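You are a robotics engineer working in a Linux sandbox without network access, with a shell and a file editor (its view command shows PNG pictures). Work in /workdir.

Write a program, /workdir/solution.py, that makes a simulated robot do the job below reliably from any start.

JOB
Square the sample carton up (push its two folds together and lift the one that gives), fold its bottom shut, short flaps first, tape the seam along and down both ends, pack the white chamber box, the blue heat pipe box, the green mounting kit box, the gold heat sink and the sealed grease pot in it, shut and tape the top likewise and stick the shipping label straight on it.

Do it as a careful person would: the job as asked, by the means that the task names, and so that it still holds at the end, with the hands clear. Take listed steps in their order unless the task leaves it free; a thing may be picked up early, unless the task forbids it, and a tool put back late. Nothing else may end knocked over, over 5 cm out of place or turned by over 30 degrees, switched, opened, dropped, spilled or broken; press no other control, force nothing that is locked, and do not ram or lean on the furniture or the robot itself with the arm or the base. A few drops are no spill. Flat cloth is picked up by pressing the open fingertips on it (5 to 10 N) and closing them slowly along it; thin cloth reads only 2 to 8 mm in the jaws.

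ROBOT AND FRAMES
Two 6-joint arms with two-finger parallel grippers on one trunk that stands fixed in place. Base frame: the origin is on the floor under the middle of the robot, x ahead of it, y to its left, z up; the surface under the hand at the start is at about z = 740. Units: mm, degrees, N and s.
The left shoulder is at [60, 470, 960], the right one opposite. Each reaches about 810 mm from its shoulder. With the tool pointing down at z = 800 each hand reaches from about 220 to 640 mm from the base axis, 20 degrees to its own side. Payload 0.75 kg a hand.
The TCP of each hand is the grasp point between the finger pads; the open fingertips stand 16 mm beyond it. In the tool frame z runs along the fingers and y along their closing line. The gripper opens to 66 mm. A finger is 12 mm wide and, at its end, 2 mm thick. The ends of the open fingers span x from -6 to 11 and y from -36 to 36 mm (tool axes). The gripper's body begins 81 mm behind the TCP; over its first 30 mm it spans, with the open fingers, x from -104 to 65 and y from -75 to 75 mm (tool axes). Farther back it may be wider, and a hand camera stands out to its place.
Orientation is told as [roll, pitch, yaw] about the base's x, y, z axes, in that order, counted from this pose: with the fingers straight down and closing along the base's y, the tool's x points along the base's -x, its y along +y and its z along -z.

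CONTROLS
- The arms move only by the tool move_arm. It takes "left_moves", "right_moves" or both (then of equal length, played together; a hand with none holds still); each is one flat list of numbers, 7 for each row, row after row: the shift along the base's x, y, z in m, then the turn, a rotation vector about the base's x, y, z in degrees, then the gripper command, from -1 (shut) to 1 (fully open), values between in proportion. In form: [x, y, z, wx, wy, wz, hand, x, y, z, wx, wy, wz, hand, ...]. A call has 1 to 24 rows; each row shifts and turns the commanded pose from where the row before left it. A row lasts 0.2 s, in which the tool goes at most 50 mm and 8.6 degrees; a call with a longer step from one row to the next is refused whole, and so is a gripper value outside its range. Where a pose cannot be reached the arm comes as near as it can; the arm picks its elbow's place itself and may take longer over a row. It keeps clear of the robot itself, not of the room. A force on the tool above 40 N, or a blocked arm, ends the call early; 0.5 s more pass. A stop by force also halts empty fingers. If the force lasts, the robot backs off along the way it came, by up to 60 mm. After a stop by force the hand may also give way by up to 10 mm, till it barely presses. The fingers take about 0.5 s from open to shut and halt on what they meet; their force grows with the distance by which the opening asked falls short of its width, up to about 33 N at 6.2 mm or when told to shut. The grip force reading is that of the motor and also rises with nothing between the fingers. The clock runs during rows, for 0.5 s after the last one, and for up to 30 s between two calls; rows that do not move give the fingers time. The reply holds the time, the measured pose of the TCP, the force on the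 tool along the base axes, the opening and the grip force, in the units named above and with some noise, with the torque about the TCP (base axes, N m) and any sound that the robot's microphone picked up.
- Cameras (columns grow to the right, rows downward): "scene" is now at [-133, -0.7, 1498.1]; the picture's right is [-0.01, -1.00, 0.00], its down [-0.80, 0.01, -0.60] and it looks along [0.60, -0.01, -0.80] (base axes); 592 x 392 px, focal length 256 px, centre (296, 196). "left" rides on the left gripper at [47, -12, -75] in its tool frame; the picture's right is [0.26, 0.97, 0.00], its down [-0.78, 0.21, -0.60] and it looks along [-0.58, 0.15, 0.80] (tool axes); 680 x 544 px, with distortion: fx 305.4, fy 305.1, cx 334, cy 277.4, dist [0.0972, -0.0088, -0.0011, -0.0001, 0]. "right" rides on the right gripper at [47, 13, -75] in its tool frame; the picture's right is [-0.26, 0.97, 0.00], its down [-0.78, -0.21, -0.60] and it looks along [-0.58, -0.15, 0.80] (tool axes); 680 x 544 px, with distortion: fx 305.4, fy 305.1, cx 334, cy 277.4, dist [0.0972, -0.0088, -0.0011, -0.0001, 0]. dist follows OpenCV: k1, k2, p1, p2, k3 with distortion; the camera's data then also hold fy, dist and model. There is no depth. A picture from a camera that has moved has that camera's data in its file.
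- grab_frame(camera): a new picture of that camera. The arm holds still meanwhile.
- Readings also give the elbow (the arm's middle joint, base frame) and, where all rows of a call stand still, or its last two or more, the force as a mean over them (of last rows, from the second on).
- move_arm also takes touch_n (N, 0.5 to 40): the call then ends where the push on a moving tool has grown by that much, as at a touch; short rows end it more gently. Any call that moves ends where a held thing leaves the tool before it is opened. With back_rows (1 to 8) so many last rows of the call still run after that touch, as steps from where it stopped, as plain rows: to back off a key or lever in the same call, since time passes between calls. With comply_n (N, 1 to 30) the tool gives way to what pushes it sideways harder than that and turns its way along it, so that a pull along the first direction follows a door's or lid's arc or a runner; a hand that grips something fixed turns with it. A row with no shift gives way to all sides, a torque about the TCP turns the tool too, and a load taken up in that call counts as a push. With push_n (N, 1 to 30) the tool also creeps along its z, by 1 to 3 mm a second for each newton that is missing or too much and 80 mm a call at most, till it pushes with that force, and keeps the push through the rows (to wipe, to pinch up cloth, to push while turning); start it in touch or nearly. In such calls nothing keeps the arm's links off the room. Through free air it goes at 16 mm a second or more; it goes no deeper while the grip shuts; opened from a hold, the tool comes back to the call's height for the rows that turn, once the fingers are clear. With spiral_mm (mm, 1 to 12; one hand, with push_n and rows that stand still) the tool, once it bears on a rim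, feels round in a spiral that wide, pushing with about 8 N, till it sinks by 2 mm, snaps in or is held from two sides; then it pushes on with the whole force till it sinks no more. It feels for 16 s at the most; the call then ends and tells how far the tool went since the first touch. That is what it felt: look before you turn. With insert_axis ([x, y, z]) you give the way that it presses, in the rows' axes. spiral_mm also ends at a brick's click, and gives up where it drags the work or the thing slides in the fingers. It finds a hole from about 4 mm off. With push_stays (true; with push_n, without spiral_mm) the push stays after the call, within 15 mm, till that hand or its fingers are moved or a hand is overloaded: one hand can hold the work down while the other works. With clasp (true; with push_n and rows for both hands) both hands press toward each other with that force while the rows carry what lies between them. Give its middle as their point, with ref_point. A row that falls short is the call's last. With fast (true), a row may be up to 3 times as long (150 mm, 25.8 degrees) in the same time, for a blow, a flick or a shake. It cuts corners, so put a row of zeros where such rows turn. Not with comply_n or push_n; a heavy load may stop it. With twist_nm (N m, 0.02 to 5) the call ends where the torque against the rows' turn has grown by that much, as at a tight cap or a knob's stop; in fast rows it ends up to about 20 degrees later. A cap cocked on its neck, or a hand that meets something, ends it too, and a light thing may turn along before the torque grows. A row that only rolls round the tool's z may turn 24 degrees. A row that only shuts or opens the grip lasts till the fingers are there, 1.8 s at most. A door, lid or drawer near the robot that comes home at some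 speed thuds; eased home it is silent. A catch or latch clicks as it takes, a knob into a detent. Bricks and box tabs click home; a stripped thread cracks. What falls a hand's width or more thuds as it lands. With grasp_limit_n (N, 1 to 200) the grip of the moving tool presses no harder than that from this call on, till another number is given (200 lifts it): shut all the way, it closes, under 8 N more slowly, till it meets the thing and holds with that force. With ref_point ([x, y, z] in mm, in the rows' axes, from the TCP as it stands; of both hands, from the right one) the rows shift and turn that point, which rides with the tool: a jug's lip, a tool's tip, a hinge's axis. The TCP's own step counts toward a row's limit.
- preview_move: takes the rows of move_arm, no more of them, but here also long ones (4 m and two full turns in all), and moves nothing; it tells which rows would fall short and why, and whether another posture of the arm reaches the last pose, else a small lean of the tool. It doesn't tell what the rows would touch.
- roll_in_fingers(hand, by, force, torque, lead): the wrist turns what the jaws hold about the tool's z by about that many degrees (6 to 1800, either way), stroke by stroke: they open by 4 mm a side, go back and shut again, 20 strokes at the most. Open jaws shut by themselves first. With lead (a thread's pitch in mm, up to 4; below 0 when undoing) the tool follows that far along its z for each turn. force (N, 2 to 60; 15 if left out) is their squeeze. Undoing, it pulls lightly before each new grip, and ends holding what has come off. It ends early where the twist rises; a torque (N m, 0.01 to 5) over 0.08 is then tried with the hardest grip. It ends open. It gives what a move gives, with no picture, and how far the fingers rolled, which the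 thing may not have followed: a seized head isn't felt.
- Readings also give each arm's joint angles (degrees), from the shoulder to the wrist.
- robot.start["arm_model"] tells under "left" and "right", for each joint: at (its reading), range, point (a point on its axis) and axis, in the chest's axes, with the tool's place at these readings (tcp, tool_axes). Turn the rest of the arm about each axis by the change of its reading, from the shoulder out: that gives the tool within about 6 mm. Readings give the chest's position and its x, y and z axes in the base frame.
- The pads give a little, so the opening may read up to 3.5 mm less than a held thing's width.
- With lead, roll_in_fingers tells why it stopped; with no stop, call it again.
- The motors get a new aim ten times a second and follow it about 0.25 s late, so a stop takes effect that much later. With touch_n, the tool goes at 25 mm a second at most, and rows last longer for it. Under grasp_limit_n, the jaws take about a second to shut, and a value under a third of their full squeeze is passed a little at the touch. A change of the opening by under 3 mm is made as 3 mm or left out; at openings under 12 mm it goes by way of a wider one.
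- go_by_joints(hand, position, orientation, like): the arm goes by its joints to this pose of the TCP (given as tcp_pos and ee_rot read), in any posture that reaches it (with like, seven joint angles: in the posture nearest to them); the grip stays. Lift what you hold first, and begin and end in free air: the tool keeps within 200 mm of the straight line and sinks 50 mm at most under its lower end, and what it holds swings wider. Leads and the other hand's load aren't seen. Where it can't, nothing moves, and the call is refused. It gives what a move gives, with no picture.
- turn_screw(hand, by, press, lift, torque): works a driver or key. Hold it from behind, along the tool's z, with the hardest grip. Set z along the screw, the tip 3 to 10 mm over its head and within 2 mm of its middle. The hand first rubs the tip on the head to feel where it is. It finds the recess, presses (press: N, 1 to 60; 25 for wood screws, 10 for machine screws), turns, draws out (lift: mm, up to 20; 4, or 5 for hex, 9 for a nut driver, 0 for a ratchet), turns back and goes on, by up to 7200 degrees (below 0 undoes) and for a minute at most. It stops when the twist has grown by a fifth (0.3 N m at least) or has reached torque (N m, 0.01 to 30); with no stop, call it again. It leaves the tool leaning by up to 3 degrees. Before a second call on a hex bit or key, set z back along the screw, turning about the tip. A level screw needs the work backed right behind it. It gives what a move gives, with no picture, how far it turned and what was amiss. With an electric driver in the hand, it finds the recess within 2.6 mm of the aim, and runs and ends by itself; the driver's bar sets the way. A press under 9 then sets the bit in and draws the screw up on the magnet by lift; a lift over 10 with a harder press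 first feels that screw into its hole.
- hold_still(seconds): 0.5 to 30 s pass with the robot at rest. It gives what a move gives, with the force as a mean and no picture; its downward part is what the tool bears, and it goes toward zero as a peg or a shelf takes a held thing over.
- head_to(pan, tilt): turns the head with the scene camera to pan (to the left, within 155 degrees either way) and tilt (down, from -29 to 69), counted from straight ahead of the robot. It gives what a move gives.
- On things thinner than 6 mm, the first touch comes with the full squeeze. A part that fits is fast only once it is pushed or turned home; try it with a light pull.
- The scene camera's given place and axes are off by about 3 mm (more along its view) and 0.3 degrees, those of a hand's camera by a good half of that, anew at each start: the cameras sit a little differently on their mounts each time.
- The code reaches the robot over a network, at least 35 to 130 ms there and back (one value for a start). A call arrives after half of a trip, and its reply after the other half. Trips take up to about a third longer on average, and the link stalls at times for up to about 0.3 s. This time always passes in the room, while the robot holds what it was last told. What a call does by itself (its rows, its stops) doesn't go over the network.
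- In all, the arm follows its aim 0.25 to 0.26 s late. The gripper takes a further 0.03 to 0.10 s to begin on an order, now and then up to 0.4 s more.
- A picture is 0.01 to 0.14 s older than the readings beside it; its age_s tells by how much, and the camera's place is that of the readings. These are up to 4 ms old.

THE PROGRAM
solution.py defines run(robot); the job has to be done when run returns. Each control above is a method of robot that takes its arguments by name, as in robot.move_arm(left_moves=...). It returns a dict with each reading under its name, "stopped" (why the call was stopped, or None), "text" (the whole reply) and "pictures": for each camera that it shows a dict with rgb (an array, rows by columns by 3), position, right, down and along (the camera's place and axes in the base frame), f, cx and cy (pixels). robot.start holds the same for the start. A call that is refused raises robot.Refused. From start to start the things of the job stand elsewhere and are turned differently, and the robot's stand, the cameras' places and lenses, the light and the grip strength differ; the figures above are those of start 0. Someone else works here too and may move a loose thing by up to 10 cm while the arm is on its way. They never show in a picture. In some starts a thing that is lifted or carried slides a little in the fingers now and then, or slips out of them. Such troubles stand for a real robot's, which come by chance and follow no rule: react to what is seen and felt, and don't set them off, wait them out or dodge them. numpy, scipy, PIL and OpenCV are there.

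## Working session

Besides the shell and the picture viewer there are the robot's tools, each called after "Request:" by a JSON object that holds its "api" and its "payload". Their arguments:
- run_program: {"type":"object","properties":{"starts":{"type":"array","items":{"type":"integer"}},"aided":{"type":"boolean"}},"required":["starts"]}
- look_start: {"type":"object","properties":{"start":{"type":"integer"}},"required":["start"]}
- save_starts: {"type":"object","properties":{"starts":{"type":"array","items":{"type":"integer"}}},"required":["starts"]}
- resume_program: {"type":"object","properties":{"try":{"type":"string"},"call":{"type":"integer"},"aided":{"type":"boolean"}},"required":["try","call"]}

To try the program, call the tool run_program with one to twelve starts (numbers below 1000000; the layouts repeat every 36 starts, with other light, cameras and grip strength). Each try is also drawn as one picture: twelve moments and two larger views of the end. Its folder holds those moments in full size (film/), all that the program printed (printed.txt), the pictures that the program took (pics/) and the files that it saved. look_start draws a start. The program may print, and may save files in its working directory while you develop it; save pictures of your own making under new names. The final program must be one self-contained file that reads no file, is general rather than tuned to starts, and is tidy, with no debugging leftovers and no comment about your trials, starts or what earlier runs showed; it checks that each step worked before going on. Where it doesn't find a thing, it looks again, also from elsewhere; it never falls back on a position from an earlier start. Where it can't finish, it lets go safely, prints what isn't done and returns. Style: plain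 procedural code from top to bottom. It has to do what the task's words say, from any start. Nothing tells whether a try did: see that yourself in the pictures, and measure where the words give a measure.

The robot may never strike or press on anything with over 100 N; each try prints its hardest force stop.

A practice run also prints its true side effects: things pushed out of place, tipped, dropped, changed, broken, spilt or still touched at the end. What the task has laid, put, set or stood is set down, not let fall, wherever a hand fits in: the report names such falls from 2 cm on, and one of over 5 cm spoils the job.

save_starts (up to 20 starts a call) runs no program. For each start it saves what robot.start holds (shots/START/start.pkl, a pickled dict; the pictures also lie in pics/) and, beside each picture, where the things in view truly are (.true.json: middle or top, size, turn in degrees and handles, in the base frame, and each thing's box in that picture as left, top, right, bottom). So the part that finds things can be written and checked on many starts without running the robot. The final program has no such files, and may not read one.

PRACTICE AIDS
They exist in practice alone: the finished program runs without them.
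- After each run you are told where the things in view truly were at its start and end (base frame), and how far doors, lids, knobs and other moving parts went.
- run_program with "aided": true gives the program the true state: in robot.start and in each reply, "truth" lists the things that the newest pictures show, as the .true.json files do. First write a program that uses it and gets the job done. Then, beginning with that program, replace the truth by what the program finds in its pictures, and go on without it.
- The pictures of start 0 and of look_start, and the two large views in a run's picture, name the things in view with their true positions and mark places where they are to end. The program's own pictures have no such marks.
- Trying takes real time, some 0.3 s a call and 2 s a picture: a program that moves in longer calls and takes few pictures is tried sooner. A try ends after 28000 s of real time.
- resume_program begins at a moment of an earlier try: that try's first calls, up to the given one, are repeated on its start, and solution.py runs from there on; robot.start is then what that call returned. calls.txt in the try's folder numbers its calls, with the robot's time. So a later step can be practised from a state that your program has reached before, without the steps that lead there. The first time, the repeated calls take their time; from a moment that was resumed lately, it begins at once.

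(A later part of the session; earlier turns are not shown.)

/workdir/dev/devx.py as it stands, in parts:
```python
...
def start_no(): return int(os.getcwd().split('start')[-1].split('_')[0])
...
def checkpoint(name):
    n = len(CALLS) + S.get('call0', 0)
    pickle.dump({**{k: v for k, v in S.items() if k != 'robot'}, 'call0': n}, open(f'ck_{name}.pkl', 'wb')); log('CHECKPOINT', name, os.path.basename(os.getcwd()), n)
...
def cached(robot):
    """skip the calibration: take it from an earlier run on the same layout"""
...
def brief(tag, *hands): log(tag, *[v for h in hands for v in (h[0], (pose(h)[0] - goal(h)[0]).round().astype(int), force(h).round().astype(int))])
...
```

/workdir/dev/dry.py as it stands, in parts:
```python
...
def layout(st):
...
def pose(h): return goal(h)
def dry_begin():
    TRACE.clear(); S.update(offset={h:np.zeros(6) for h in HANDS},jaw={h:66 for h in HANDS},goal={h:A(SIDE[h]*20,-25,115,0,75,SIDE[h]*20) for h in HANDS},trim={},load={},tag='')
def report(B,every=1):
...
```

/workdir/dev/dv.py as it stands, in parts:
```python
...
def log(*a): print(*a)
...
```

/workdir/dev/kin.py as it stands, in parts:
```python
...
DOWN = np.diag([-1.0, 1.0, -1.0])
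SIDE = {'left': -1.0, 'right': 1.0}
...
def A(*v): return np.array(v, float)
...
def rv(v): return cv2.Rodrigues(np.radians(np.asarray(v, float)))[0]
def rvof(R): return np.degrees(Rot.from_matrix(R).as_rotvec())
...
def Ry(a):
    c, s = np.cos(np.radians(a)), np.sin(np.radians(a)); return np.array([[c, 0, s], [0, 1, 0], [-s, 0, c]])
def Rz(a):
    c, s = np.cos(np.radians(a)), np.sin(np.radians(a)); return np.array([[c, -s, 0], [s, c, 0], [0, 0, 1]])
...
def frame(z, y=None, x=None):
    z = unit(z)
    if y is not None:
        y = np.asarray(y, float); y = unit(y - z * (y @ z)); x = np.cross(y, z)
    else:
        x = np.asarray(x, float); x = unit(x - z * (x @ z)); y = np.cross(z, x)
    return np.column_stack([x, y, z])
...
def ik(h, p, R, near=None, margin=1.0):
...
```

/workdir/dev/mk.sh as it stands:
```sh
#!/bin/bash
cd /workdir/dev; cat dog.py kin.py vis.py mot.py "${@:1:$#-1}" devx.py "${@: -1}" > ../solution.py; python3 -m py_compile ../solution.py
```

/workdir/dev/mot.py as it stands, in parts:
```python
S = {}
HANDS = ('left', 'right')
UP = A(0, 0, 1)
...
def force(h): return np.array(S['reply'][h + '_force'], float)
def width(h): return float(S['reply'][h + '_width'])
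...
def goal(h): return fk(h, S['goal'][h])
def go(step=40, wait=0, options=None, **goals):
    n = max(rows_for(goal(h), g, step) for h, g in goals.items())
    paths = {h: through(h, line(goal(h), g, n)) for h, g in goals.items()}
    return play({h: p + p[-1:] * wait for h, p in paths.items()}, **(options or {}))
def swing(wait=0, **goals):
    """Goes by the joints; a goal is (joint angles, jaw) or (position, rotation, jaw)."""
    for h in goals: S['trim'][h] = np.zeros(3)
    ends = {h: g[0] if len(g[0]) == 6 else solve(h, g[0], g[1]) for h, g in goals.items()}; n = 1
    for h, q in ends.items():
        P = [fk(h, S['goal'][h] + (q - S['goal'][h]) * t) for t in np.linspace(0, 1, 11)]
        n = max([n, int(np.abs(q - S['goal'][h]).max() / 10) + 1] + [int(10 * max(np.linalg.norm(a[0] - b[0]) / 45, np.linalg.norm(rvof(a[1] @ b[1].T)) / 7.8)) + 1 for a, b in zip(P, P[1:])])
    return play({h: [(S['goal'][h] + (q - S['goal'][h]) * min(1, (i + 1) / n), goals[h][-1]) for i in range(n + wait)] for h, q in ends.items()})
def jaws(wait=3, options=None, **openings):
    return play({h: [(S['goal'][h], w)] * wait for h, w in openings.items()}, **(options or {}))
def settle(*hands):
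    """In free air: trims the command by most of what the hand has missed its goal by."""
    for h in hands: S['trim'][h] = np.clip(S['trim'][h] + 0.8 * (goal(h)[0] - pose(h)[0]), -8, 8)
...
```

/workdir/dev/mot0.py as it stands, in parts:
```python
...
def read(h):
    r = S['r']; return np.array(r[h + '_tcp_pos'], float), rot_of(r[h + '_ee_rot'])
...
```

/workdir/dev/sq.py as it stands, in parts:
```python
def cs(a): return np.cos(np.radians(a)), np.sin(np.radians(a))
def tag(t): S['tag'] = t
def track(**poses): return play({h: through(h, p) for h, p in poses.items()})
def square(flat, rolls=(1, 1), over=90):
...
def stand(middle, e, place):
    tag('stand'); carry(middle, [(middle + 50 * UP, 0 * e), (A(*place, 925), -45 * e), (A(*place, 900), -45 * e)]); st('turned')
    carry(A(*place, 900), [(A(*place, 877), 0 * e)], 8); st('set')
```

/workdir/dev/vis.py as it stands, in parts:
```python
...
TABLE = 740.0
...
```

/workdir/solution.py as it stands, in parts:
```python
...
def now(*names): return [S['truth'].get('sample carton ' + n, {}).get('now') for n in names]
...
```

```bash
cd /workdir; cat dev/vis.py dev/dv.py dev/mont.py; cat shots/0/pics/*scene*.true.json 2>/dev/null | head -c 6000; ls shots/0 shots/0/pics; nproc
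```

```text
from scipy.ndimage import map_coordinates
TABLE = 740.0
LONG, WIDE, CARD, FLAP = 240.0, 170.0, 3.9, 86.3
HALF = (50.7, 46.8, 50.7, 46.8)
def carton_boards(angle, flaps):
    """Walls and flaps as (middle, axes, half sizes). Carton frame: x along the first long wall, z from bottom to top."""
    u = A(np.cos(np.radians(angle)), np.sin(np.radians(angle)), 0)
    ex, ez = A(1, 0, 0), A(0, 0, 1)
    boards = []
    lift = CARD * max(0.0, u[0]) / 2
    for i, (along, mid, length) in enumerate(((ex, -u * WIDE / 2 - A(0, lift, 0), LONG), (u, ex * LONG / 2 - A(0, lift, 0), WIDE), (-ex, u * WIDE / 2 + A(0, lift, 0), LONG), (-u, -ex * LONG / 2 + A(0, lift, 0), WIDE))):
        inward = np.cross(ez, along)
        boards.append((mid, np.column_stack([along, inward, ez]), A(length / 2 + (0 if angle < 30 else CARD / 2), CARD / 2, HALF[i])))
        for end, sign in enumerate((-1, 1)):
            a = np.radians(flaps[end][i]); out = sign * ez * np.cos(a) + inward * np.sin(a)
            boards.append((mid + sign * ez * HALF[i] + out * FLAP / 2, np.column_stack([along, np.cross(out, along), out]), A(length / 2 - CARD, CARD / 2, FLAP / 2)))
    return boards
def placed(boards, p, R): return [(p + R @ c, R @ B, s) for c, B, s in boards]
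def edge_marks(boards, gap):
    marks = []
    for i, (c, B, s) in enumerate(boards):
        for k in range(3):
            if s[k] < 5: continue
            n = max(2, int(2 * s[k] / gap))
            for a in (-1, 1):
                for b in (-1, 1):
                    v = np.zeros((n, 5)); v[:, 0] = i; v[:, 1] = k
                    v[:, 2 + k] = (np.arange(n) + 0.5) / n * 2 - 1; v[:, 2 + (k + 1) % 3] = a; v[:, 2 + (k + 2) % 3] = b
                    marks.append(v)
    return np.vstack(marks)
def mark_points(boards, marks):
    C, B, H = (np.array(v) for v in zip(*boards)); i = marks[:, 0].astype(int)
    return C[i] + np.einsum('nij,nj->ni', B[i], H[i] * marks[:, 2:]), B[i, :, marks[:, 1].astype(int)]
def first_hit(boards, origin, D):
    C, B, H = (np.array(v) for v in zip(*boards))
    o = np.einsum('bij,bi->bj', B, origin - C)[:, None]; d = np.einsum('bij,ni->bnj', B, D); d[np.abs(d) < 1e-9] = 1e-9
    t1, t2 = (-H[:, None] - o) / d, (H[:, None] - o) / d
    lo, hi = np.minimum(t1, t2).max(2), np.maximum(t1, t2).min(2)
    lo = np.where((lo <= hi) & (lo > 0), lo, np.inf)
    return lo.min(0), lo.argmin(0)
def prepare(cam):
    f = cv2.GaussianBlur(cam['rgb'].astype(np.float32), (0, 0), 0.7)
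    r, b, light = f[..., 0], f[..., 2], f.max(2)
    grey = (light > 90) & (light < 248) & (r < 1.45 * b) & (b < 1.3 * r)
    cast = np.median(r[grey] / b[grey]) if grey.sum() > 100 else 1.1
    cam['warm'] = r - cast * b
    cam['share'] = cam['warm'] / (r + 12)
    cam['light'] = light
    cam['dark'] = 0.3 * np.percentile(light, 90)
    return cam
def outline(cam, boards, marks):
    P, T = mark_points(boards, marks); D = P - cam['p']; far = np.linalg.norm(D, axis=1, keepdims=True)
    uv = project(cam, P); h, w = cam['light'].shape
    keep = (uv[:, 0] > 3) & (uv[:, 0] < w - 4) & (uv[:, 1] > 3) & (uv[:, 1] < h - 4) & (D @ cam['R'][:, 2] > 0.45 * far[:, 0])
    P, T, D, far, uv, marks = P[keep], T[keep], D[keep], far[keep], uv[keep], marks[keep]
    N = np.cross(D / far, T); size = np.linalg.norm(N, axis=1, keepdims=True); N = N / np.maximum(size, 1e-6)
    hit = [np.isfinite(first_hit(boards, cam['p'], D + N * s)[0]) for s in (0.25, -0.25, 6, -6)]
    N = N * np.where(hit[0], -1, 1)[:, None]
    keep = (hit[0] != hit[1]) & np.where(hit[0], ~hit[3], ~hit[2]) & (size[:, 0] > 0.25)
    t = project(cam, P + T) - uv; n = np.column_stack([t[:, 1], -t[:, 0]]); n /= np.linalg.norm(n, axis=1, keepdims=True) + 1e-9
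    n *= np.sign(((project(cam, P + N) - uv) * n).sum(1))[:, None]
    return marks[keep], uv[keep], n[keep]
def find_edges(cam, uv, n, reach):
    s = np.arange(-reach - 4, reach + 4.1, 0.5); at = uv[:, None] + n[:, None] * s[:, None]
    warm, share, light = (map_coordinates(cam[k], [at[..., 1], at[..., 0]], order=1, mode='constant', cval=0) for k in ('warm', 'share', 'light'))
    m = len(s); i = np.arange(8, m - 8)
    good = (share[:, i - 5] > 0.22) & (share[:, i - 8] > 0.22) & (share[:, i + 7] < 0.6 * share[:, i - 6]) & (share[:, i + 7] < 0.25) & (light[:, i + 7] > cam['dark']) & (warm[:, i - 5] > 12)
    a, b, c = (warm[:, i + j - 2] - warm[:, i + j + 2] for j in (-1, 0, 1))
    score = np.where(good & (b >= a) & (b >= c), b * (1 - 0.3 * np.abs(s[i]) / reach), 0)
    at = np.arange(len(uv)), score.argmax(1)
    return score[at] > 4, s[i][at[1]] + 0.25 * (a - c)[at] / np.minimum((a - 2 * b + c)[at], -1e-6)
def fit_outline(scene, x0, spread, reaches, gap=14, start=None):
    """scene(x) gives the cameras and the boards; x is fitted so that the outline lies on the card's edge."""
    x = np.array(x0 if start is None else start, float); spread = np.asarray(spread, float)
    marks = edge_marks(scene(x)[1], gap)
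    for reach in reaches:
        cams, boards = scene(x); found = []; total = 0
        for cam in cams:
            m, uv, n = outline(cam, boards, marks); total += len(m)
            ok, s = find_edges(cam, uv, n, reach) if len(m) else (np.zeros(0, bool), np.zeros(0))
            found.append((m[ok], (uv + n * s[:, None])[ok], n[ok]))
        def miss(x):
            cams, boards = scene(x)
            return np.concatenate([((project(cam, mark_points(boards, m)[0]) - uv) * n).sum(1) for cam, (m, uv, n) in zip(cams, found)])
        e = miss(x)
        if len(e) < 8: return x, 0, 9.0, total
        J = np.column_stack([(miss(x + d) - e) / 0.01 for d in np.diag(spread) * 0.01]); step = np.zeros(len(x)); soft = max(0.6, reach / 4)
        for _ in range(6):
            w = 1 / (1 + ((e + J @ step) / soft) ** 2) / (2 * soft) ** 2
            step = np.linalg.solve(J.T @ (J * w[:, None]) + np.eye(len(x)), -J.T @ (w * e) - (x - x0) / spread)
        x = x + step * spread
    e = miss(x)
    return x, int((np.abs(e) < 1.5).sum()), float(np.median(np.abs(e))), total
def flat_pose(x, y, yaw):
    return A(x, y, TABLE + 6.9), Rz(yaw) @ Rx(90)
import json,glob,re,sys
for f in ('kin','vis'): exec(open(f'/workdir/dev/{f}.py').read())
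def load(f):
    j=json.load(open(f[:-4]+'.json')); j['rgb']=cv2.imread(f)[:,:,::-1]; return prepare(camera_of(j))
def truth(st):
    T={}
    for c in ('scene','left','right'):
        for t in json.load(open(f'/workdir/shots/{st%36}/pics/000_{c}.true.json'))['things']: T[t['name']]=t
    return T
def draw(cam,boards,sc=1,reach=3):
    im=cv2.resize(cam['rgb'][:,:,::-1],None,fx=sc,fy=sc)
    m,uv,n=outline(cam,boards,edge_marks(boards,8))
    if len(m):
        ok,s=find_edges(cam,uv,n,reach)
        for u,o in zip(uv,ok): cv2.circle(im,tuple(np.round((u+0.5)*sc-0.5).astype(int)),1,(0,255,0) if o else (0,0,255),-1)
    return im
def sheet(name,ims,cols):
    ims=list(ims); h=max(i.shape[0] for i in ims); w=max(i.shape[1] for i in ims)
    ims=[cv2.copyMakeBorder(i,0,h-i.shape[0],0,w-i.shape[1],0) for i in ims]
    while len(ims)%cols: ims.append(ims[0]*0)
    cv2.imwrite(f'/workdir/v/{name}.png',np.vstack([np.hstack(ims[i:i+cols]) for i in range(0,len(ims),cols)]))
np.set_printoptions(suppress=True,linewidth=200,precision=2)
exec(open('/workdir/dev/mot.py').read())
def log(*a): print(*a)
def calls(run): return pickle.load(open(f'/workdir/runs/{run}/calls.pkl','rb'))
def run_cams(run, fixed=True):
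    """cameras of a run in order, as look() gave them: (call index, cam)"""
    fs=[f for f in sorted(glob.glob(f'/workdir/runs/{run}/pics/*.png')) if not f.split('/')[-1].startswith('000')]
    C=calls(run); out=[]; last=None
    n=sum(c[0]=='grab_frame' for c in C); fs=fs[len(fs)-n:]
    for i,(name,kw,r,st) in enumerate(C):
        if name!='grab_frame': last=r; continue
        f=fs[len(out)]; h=kw['camera']; assert h in f.split('/')[-1]
        raw=load(f); raw['name']=h; raw['file']=f; raw['truth']={t['name']:t for t in r.get('truth',[])}; raw['reply']=last; raw['state']=st
        if h!='scene' and last is not None:
            raw['q']=joints_of(last,h); p,R=fk(h,raw['q']); raw['mount']=(R.T@(raw['p']-p),R.T@raw['R'])
        raw['told']=(raw['p'],raw['R'])
        out.append(corrected(raw,st['offset'].get(h),st['fix'][h]) if fixed and (h=='scene' or last is not None) else raw)
    return out
import sys,cv2,numpy as np,glob,os
# usage: mont.py out cols scale files...
out,cols,sc=sys.argv[1],int(sys.argv[2]),float(sys.argv[3])
ims=[]
for f in sys.argv[4:]:
    rot=f.endswith('@'); f=f.rstrip('@')
    im=cv2.imread(f)
    if rot: im=im[::-1,::-1].copy()
    im=cv2.resize(im,None,fx=sc,fy=sc,interpolation=cv2.INTER_CUBIC if sc>1 else cv2.INTER_AREA)
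    cv2.putText(im,os.path.basename(f)[:-4],(3,14),0,0.5,(0,255,0),1); ims.append(im)
h=max(i.shape[0] for i in ims); w=max(i.shape[1] for i in ims)
ims=[cv2.copyMakeBorder(i,0,h-i.shape[0],0,w-i.shape[1],0) for i in ims]
while len(ims)%cols: ims.append(np.zeros_like(ims[0]))
cv2.imwrite(out,np.vstack([np.hstack(ims[i:i+cols]) for i in range(0,len(ims),cols)]))
{"time_s": 0.0, "things": [{"name": "sample carton", "centre": [404.0, -34.0, 742.0], "size": [240.0, 101.0, 4.0], "yaw": -72.0, "tilt": 0, "foot_top_z": [740.0, 743.0]}, {"name": "white chamber box", "centre": [250.0, 243.0, 754.0], "size": [100.0, 56.0, 28.0], "yaw": -126.0, "tilt": 0, "foot_top_z": [740.0, 768.0], "box": [201, 224, 237, 250]}, {"name": "sample carton inside", "top": [362.0, -47.0, 828.0], "size": [228.0, 158.0], "yaw": -72.0}, {"name": "blue heat pipe box", "centre": [433.0, 216.0, 753.0], "size": [170.0, 34.0, 26.0], "yaw": -177.0, "tilt": 0, "foot_top_z": [740.0, 766.0], "box": [227, 175, 242, 216]}, {"name": "green mounting kit box", "centre": [607.0, -48.0, 755.0], "size": [70.0, 45.0, 30.0], "yaw": -88.0, "tilt": 0, "foot_top_z": [740.0, 770.0], "box": [297, 153, 315, 167]}, {"name": "gold heat sink", "centre": [363.0, 372.0, 755.0], "size": [70.0, 50.0, 30.0], "yaw": -146.0, "tilt": 0, "foot_top_z": [740.0, 770.0], "box": [175, 199, 199, 223]}, {"name": "sealed grease pot", "centre": [579.0, 124.0, 757.0], "size": [43.0, 43.0, 34.0], "yaw": -157.0, "tilt": 0, "foot_top_z": [740.0, 774.0], "box": [257, 158, 262, 171]}, {"name": "shipping label", "centre": [605.0, -424.0, 815.0], "size": [76.0, 114.0, 0.0], "yaw": -77.0, "tilt": 0, "foot_top_z": [814.0, 816.0], "box": [388, 138, 419, 161]}, {"name": "sample carton front bottom flap", "centre": [315.0, -62.0, 742.0], "handles": [[270.0, -36.0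, 742.0]], "moves": "turns", "axis": [-0.31, 0.95, 0.0], "pivot": [356.0, -49.0, 742.0], "now": 0.0, "shut_open": [90.0, 0.0], "box": [276, 209, 349, 245]}, {"name": "sample carton back bottom flap", "centre": [367.0, -224.0, 752.0], "handles": [[346.0, -272.0, 752.0]], "moves": "turns", "axis": [0.31, -0.95, 0.0], "pivot": [408.0, -211.0, 752.0], "now": 0.0, "shut_open": [90.0, 0.0], "box": [322, 192, 393, 229]}, {"name": "sample carton left bottom flap", "centre": [308.0, -28.0, 749.0], "handles": [[283.0, -64.0, 750.0]], "moves": "turns", "axis": [0.31, -0.95, 0.03], "pivot": [349.0, -15.0, 749.0], "now": 0.0, "shut_open": [90.0, 0.0], "box": [276, 208, 329, 243]}, {"name": "sample carton back wall", "centre": [456.0, -195.0, 752.0], "moves": "turns", "axis": [-0.95, -0.31, 0.0], "pivot": [493.0, -310.0, 750.0], "now": 178.0, "shut_open": [90.0, 0.0], "box": [311, 172, 382, 209]}, {"name": "sample carton left wall", "centre": [394.0, 0.0, 749.0], "moves": "turns", "axis": [-0.95, -0.31, 0.0], "pivot": [420.0, -81.0, 750.0], "now": 2.0, "shut_open": [90.0, 0.0], "box": [267, 188, 321, 222]}, {"name": "sample carton front top flap", "centre": [494.0, -5.0, 742.0], "handles": [[527.0, 6.0, 742.0]], "moves": "turns", "axis": [0.31, -0.95, 0.0], "pivot": [453.0, -18.0, 742.0], "now": 0.0, "shut_open": [90.0, 0.0]}, {"name": "sample carton left top flap", "centre": [479.0, 27.0, 749.0], "handles": [[512.0, 38.0, 749.0]], "moves": "turns", "axis": [-0.31, 0.95, -0.03], "pivot": [438.0, 14.0, 749.0], "now": 0.0, "shut_open": [90.0, 0.0], "box": [263, 172, 311, 200]}, {"name": "sample carton back top flap", "centre": [546.0, -167.0, 752.0], "handles": [[579.0, -156.0, 752.0]], "moves": "turns", "axis": [-0.31, 0.95, 0.0], "pivot": [505.0, -180.0, 752.0], "now": 0.0, "shut_open":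 [90.0, 0.0], "box": [305, 159, 367, 187]}]}shots/0:
pics
start.pkl

shots/0/pics:
000_left.json
000_left.png
000_left.true.json
000_right.json
000_right.png
000_right.true.json
000_scene.json
000_scene.png
000_scene.true.json
2
```

View /workdir/start0/pics/000_scene.png

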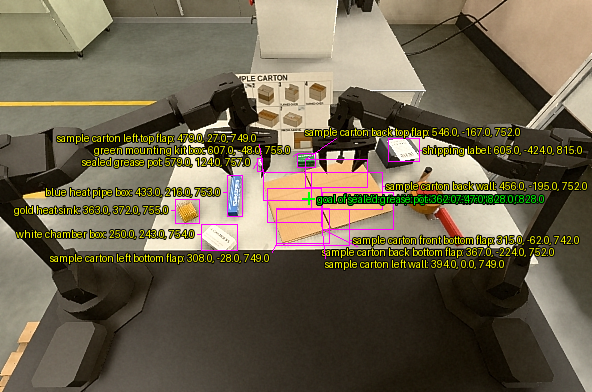

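```bash
cd /workdir/dev; cat > e7.py <<'EOF'
WATCH = 900
def st(tag): 
    T = S['truth']; c = T.get('sample carton', {})
    brief(f"{tag} ang {now('left wall', 'back wall', 'right wall')} C {c.get('centre')} {c.get('yaw')} {c.get('tilt')} fl {now(*[w + ' bottom flap' for w in ('left', 'right', 'front', 'back')])}", *HANDS)
def flaps_test(mid, e):
    a = np.cross(UP, e)
    def tool(s, tip, tilt, jaw=0):
        R = frame(-s * e * cs(tilt)[1] - UP * cs(tilt)[0], x=s * e - UP * 0.1); return tip - R @ A(0, 0, 16), R, jaw
    def short(s, t, off=0, r=62):
        n = s * e; c, si = cs(t)
        return tool(s, mid + 120 * n + s * 30 * a + 184 * UP + r * (UP * c - n * si) + (2 + off) * (n * c + UP * si), np.interp(t, (0, 90, 150), (50, 28, 10)))
    def longf(s, t, off=0, r=62):
        n = s * a; c, si = cs(t)
        return tool(s, mid + 85 * n + s * 60 * e + 188 * UP + r * (UP * c - n * si) + (4 + off) * (n * c + UP * si), 35)
    both = lambda f, T, off=0: track(left=[f(-1, t, off) for t in T], right=[f(1, t, off) for t in T])
    go(left=short(-1, 0, 30), right=short(1, 0, 30)); look('scene'); st('before'); last = 0
    for top in (90, 120, 150):
        both(short, list(np.arange(last, top, 10)) + [top] * 2); st(f'short {top}')
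        both(short, list(np.arange(top, 10, -10))); look('scene'); st('released'); last = 20
    up = lambda p: (p[0] * A(1, 1, 0) + 1040 * UP, p[1], 0)
    go(left=up(goal('left')), right=up(goal('right'))); go(left=up(longf(-1, 0, 30)), right=up(longf(1, 0, 30))); go(left=longf(-1, 0, 30), right=longf(1, 0, 30)); look('scene'); st('long before'); last = 0
    for top in (90, 110):
        both(longf, list(np.arange(last, top, 10)) + [top] * 2); look('scene'); st(f'long {top}')
        both(longf, list(np.arange(top, 10, -10))); look('scene'); st('released'); last = 20
    S['reply'] = S['robot'].hold_still(seconds=5); st('later')
def gun_test(flat, phi, press):
    e = Rz(flat[2]) @ A(1, 0, 0); a = np.cross(UP, e); c = A(flat[0], flat[1], TABLE)
    look('scene'); g = S['truth']['red tape gun']
    G = Rz(g['yaw']); grip = A(*g['centre']) + G @ A(-38, -17, 0) + A(-4, 2, 0); grip[2] = 767
    R = G @ Ry(-36) @ DOWN; RL = frame(-UP * cs(40)[0] + e * cs(40)[1], x=-e); hold = c - 185 * e + 90 * a
    swing(wait=1, right=(grip + 80 * UP, R, 50), left=(hold + 60 * UP, RL, 0)); settle(*HANDS)
    go(step=20, wait=1, right=(grip, R, 50), left=(hold + 12 * UP, RL, 0)); jaws(right=0, wait=4)
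    def inhand(tag):
        g = S['truth']['red tape gun']; p, R = pose('right'); v = R.T @ (A(*g['centre']) - g['handles'][0])
        piv = np.degrees(np.arctan2(v[2], -v[0])); G = np.column_stack([A(-1, 0, 0), A(0, 1, 0), A(0, 0, -1)]) @ Ry(piv)
        log(tag, 'pivot', piv, 'side', v[1], 'centre', (R.T @ (A(*g['centre']) - p)).round(), 'w', width('right'), 'err', (p - goal('right')[0]).round(), rvof(R @ goal('right')[1].T).round(1), force('right').round()); return G, R.T @ (A(*g['centre']) - p - A(4, -2, 0))
    S['load']['right'] = (R.T @ G @ A(55, 15, 0), 0.35)
    go(step=12, wait=3, right=(grip + 150 * UP, R, 0)); Gt, ct = inhand('lifted')
    def gun(s, z, phi):
        Gn = np.column_stack([-UP, a, np.cross(-UP, a)]) @ Rz(-phi); R = Gn @ Gt.T
        return c - 60 * e + s * a + (12 + 12 + z) * UP - Gn @ A(141, -52, 0) - R @ ct, R, 0
    swing(wait=2, right=gun(60, 50, phi)); Gt, ct = inhand('hang'); settle('right')
    go(step=8, wait=3, right=gun(60, -press, phi)); inhand('press'); look('left')
    for s in (10, -40, -90):
        go(step=10, wait=1, right=gun(s, -press, phi)); inhand('roll'); look('left')
    for p in (32, 45):
        go(step=12, wait=1, right=gun(-90, -10, p)); inhand('cut'); look('left')
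    go(step=10, wait=1, right=gun(-100, 70, 45)); inhand('away'); look('left'); look('scene'); log(list(S['truth']))
def main(robot):
    flat = cached(robot); n = start_no()
    if n == 36: return gun_test(flat, -15, 28)
    if n == 72: return gun_test(flat, 15, 20)
    look('scene'); middle, e = square(flat, (-1, 1)); look('scene'); checkpoint('clasp')
    place = (400, -40); stand(middle, e, place); look('scene')
    go(step=10, wait=2, **{h: (goal(h)[0] + SIDE[h] * 35 * e, goal(h)[1]) for h in HANDS}); look('scene'); st('free'); checkpoint('free')
    flaps_test(A(*place, TABLE), e)
EOF
cat > t.py <<'EOF'
exec(open('/workdir/dev/dry.py').read()); exec(open('/workdir/dev/sq.py').read()); exec(open('/workdir/dev/e7.py').read())
def st(t): tag(t+'>')
def look(n): pass
class R_:
    def hold_still(s,**k): pass
S['robot']=R_()
flat,B=layout(0); dry_begin(); middle,e=square(flat,(-1,1)); place=(400,-40); stand(middle,e,place)
go(step=10, wait=2, **{h: (goal(h)[0] + SIDE[h] * 35 * e, goal(h)[1]) for h in HANDS})
try: flaps_test(A(*place,TABLE),e)
finally: report(B,2)
e = Rz(flat[2]) @ A(1, 0, 0); a = np.cross(UP, e); c = A(flat[0], flat[1], TABLE)
Gt=np.column_stack([A(-1, 0, 0), A(0, 1, 0), A(0, 0, -1)]) @ Ry(41.5); ct=A(-29,18,27)
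for phi in (-15,15,45):
  for s in (60,-90):
    Gn = np.column_stack([-UP, a, np.cross(-UP, a)]) @ Rz(-phi); R = Gn @ Gt.T
    print(phi,s,ik('right',c - 60 * e + s * a + (12 + 12 -20) * UP - Gn @ A(141, -52, 0) - R @ ct, R))
EOF
timeout 100 python3 t.py
```

```text
over       n20 | l q[-48 34 101 -11 32 33] |q5|>32 dq3 blue 63 | r q[11 38 91 18 55 -108] |q5|>55 dq8 feeder 20 gap 291
down       n3 | l q[-48 36 101 -12 30 33] |q5|>30 dq1 blue 48 | r q[12 40 91 19 53 -108] |q5|>53 dq1 feeder 5 gap 287
down>      n5 | l q[-49 38 95 -11 33 31] |q5|>30 dq1 blue 49 | r q[15 40 91 19 52 -106] |q5|>52 dq1 feeder 5 gap 240
lift       n5 | l q[-49 38 95 -11 33 31] |q5|>33 dq0 blue 56 | r q[15 36 91 18 55 -104] |q5|>52 dq1 feeder 10 gap 238
12>        n14 | l q[-43 36 119 -130 28 154] |q5|>15 dq18 blue 4 | r q[27 27 84 32 68 -93] |q5|>55 dq3 feeder 42 gap 240
leftup     n16 | l q[-37 40 127 -144 79 82] |q5|>28 dq11 blue 3 | r q[27 27 84 32 68 -93] |q5|>68 dq0 platform 167 gap 246
rightdown  n20 | l q[-37 40 127 -144 79 82] |q5|>79 dq0 blue 19 | r q[13 53 87 86 93 -51] |q5|>67 dq9 feeder 15 gap 249
clasp      n4 | l q[-38 40 125 -145 78 82] |q5|>78 dq1 blue 19 | r q[14 53 87 87 92 -51] |q5|>92 dq0 feeder 9 gap 236
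stand      n16 | l q[-34 34 125 -140 73 -14] |q5|>67 dq7 blue 33 | r q[15 51 82 88 92 47] |q5|>92 dq8 feeder 34 gap 236
turned>    n3 | l q[-34 38 124 -141 76 -11] |q5|>73 dq1 blue 5 | r q[15 54 81 88 92 45] |q5|>92 dq1 feeder 28 gap 236
set>       n29 | l q[-46 -4 121 -53 25 68] |q5|>25 dq6 blue 5 | r q[16 28 75 51 82 -102] |q5|>82 dq8 feeder 27 gap 253
before>    n11 | l q[-55 22 87 -12 44 24] |q5|>24 dq9 platform 172 | r q[35 33 69 28 72 -81] |q5|>72 dq4 platform 161 gap 29
short 90>  n8 | l q[-50 5 108 -34 28 47] |q5|>28 dq6 platform 172 | r q[24 28 73 46 78 -94] |q5|>72 dq3 platform 161 gap 29
released>  n29 | l q[-50 3 102 -27 35 39] |q5|>28 dq28 platform 154 | r q[24 27 67 45 83 -88] |q5|>71 dq36 platform 156 gap 8
short 120> n11 | l q[-50 5 108 -34 28 47] |q5|>28 dq6 platform 167 | r q[24 28 73 46 78 -94] |q5|>71 dq3 platform 158 gap 9
short 150> n14 | l q[-50 5 108 -34 28 47] |q5|>28 dq6 platform 154 | r q[24 28 73 46 78 -94] |q5|>71 dq3 platform 156 gap 8Traceback (most recent call last):
  File "/workdir/dev/t.py", line 9, in <module>
    try: flaps_test(A(*place,TABLE),e)
         ~~~~~~~~~~^^^^^^^^^^^^^^^^^^^
  File "<string>", line 21, in flaps_test
  File "<string>", line 72, in go
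  File "<string>", line 62, in through
  File "<string>", line 57, in solve
Trouble: the right hand cannot reach [ 535.  -69. 1040.]
```

```bash
cd /workdir/dev; python3 - <<'EOF'
s=open('e7.py').read()
s=s.replace("def tool(s, tip, tilt, jaw=0):\n        R = frame(","def tool(s, tip, tilt, jaw=0, lean=0):\n        R = rv(lean * e) @ frame(")
s=s.replace("(n * c + UP * si), 35)","(n * c + UP * si), 45, 0, 8)").replace("1040 * UP","1035 * UP").replace("place = (400, -40)","place = (350, -50)")
open('e7.py','w').write(s)
s=open('t.py').read().replace("place=(400,-40)","place=(350,-50)"); open('t.py','w').write(s)
EOF
timeout 100 python3 t.py | tail -18; ./mk.sh sq.py e7.py
```

```text
clasp      n4 | l q[-38 40 125 -145 78 82] |q5|>78 dq1 blue 19 | r q[14 53 87 87 92 -51] |q5|>92 dq0 feeder 9 gap 236
stand      n16 | l q[-42 31 132 -149 76 -9] |q5|>68 dq7 white 38 | r q[15 44 97 88 92 38] |q5|>92 dq6 feeder 34 gap 236
turned>    n3 | l q[-42 36 131 -149 79 -7] |q5|>76 dq2 white 16 | r q[15 48 96 88 92 36] |q5|>92 dq1 feeder 29 gap 236
set>       n29 | l q[-54 -8 126 -46 19 56] |q5|>19 dq9 white 3 | r q[17 19 91 51 78 -106] |q5|>78 dq7 feeder 28 gap 254
before>    n11 | l q[-61 19 92 -8 42 16] |q5|>18 dq10 platform 160 | r q[37 24 84 29 65 -82] |q5|>65 dq4 platform 170 gap 29
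short 90>  n8 | l q[-58 2 113 -26 24 34] |q5|>24 dq5 platform 160 | r q[25 19 89 47 73 -98] |q5|>65 dq3 platform 170 gap 29
released>  n44 | l q[-62 15 111 -11 9 24] |q5|>9 dq30 platform 116 | r q[31 21 100 55 54 -112] |q5|>54 dq36 platform 160 gap 8
short 120> n11 | l q[-58 2 113 -26 24 34] |q5|>24 dq5 platform 146 | r q[25 19 89 47 73 -98] |q5|>64 dq3 platform 168 gap 9
short 150> n14 | l q[-58 2 113 -26 24 34] |q5|>24 dq5 platform 134 | r q[25 19 89 47 73 -98] |q5|>64 dq3 platform 166 gap 8
long before> n11 | l q[-61 12 109 -9 13 22] |q5|>13 dq10 platform 135 | r q[31 19 99 53 56 -109] |q5|>56 dq11 platform 167 gap 115
long 90>   n8 | l q[-68 7 105 7 23 2] |q5|>13 dq4 platform 135 | r q[30 23 81 47 66 -98] |q5|>56 dq3 platform 172 gap 116
long 110>  n10 | l q[-68 7 105 7 23 2] |q5|>9 dq4 platform 116 | r q[30 23 81 47 66 -98] |q5|>54 dq3 platform 172 gap 116
-15 60 [33.67 34.21 79.27 56.86 53.7  68.51]
-15 -90 [ 40.3   11.24 117.46  70.48  41.77  53.52]
15 60 None
15 -90 [33.31 37.82 76.38 53.38 73.03 92.01]
45 60 None
45 -90 None
```

```bash
cd /workdir/dev; python3 - <<'EOF'
s=open('e7.py').read()
s=s.replace("def gun_test(flat, phi, press):","def gun_test(flat, phi, press, way):")
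s=s.replace("Gn = np.column_stack([-UP, a, np.cross(-UP, a)]) @ Rz(-phi); R = Gn @ Gt.T\n        return c - 60 * e + s * a + (12","d = a if way else e; Gn = np.column_stack([-UP, d, np.cross(-UP, d)]) @ Rz(-phi); R = Gn @ Gt.T\n        return (c - 120 * e - 30 * a if way else c + 70 * e) + s * d + (12")
s=s.replace("for p in (32, 45):","for p in ((0, 15) if way else (15, 32, 45)):").replace("right=gun(-100, 70, 45)","right=gun(-100, 70, p)")
s=s.replace("gun_test(flat, -15, 28)","gun_test(flat, -5, 28, 0)").replace("gun_test(flat, 15, 20)","gun_test(flat, -35, 24, 1)")
s=s.replace("hold = c - 185 * e + 90 * a","hold = c - 190 * e + 110 * a")
open('e7.py','w').write(s)
s=open('t.py').read()
s=s[:s.index('for phi in')]+'''
for way,L in ((0,((60,-5),(-90,-5),(-90,45))),(1,((60,-35),(-90,-35),(-90,15)))):
  for s,phi in L:
    d = a if way else e; Gn = np.column_stack([-UP, d, np.cross(-UP, d)]) @ Rz(-phi); R = Gn @ Gt.T
    for z in (-28,60): print(way,phi,s,ik('right',(c - 120 * e - 30 * a if way else c + 70 * e) + s * d + (24+z) * UP - Gn @ A(141, -52, 0) - R @ ct, R))
'''
open('t.py','w').write(s)
EOF
timeout 100 python3 t.py | tail -12; ./mk.sh sq.py e7.py
```

```text
0 -5 60 [ 33.6    7.73 123.71 -83.85  14.98 -89.51]
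0 -5 60 [  33.6    -1.7   115.89  -39.4    23.89 -136.24]
0 -5 -90 [ 55.21  18.01 107.96 -67.72  32.63 -92.22]
0 -5 -90 [  55.21   10.16  100.54  -49.98   40.65 -114.17]
0 45 -90 [ 17.72  25.74 128.92 135.12  42.01  73.16]
0 45 -90 [ 17.72  10.26 127.86 -62.76 -32.08 -84.62]
1 -35 60 [ 47.52  22.64 109.71  98.61  28.02  17.38]
1 -35 60 [ 47.52  13.14 104.42  71.26  29.37  48.38]
1 -35 -90 [ 63.29   6.23 136.88 140.7   23.91 -16.15]
1 -35 -90 [ 63.29  -7.2  130.63  87.21  14.9   39.93]
1 15 -90 [40.93 36.92 79.74 55.92 66.   94.12]
1 15 -90 [ 40.93  30.67  72.86  52.01  73.75 105.42]
```

```bash
cd /workdir/dev; sed -i 's/d = a if way else e; Gn/d = a; Gn/; s/else c + 70 \* e) + s \* d/else c + 80 * e - 20 * a) + s * d/' e7.py t.py; timeout 100 python3 t.py | tail -12 | head -6; ./mk.sh sq.py e7.py
```

```text
0 -5 60 [17.24 37.69 73.88 51.5  73.32 69.01]
0 -5 60 [17.24 32.76 65.17 49.19 82.05 79.75]
0 -5 -90 [ 16.92  13.06 115.76  57.    63.4   53.78]
0 -5 -90 [ 16.92   4.47 108.22  51.7   72.85  67.89]
0 45 -90 None
0 45 -90 [ 17.35  66.03  25.17  57.25 117.85 125.3 ]
```

```bash
cd /workdir/dev; python3 - <<'EOF'
s=open('e7.py').read()
s=s.replace("(15, 32, 45)):\n","(15, 32, 40)):\n        if ik('right', *gun(-90, -10, p)[:2]) is None: p -= 10; break\n")
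open('e7.py','w').write(s)
EOF
./mk.sh sq.py e7.py
```

```text
(no output)
```

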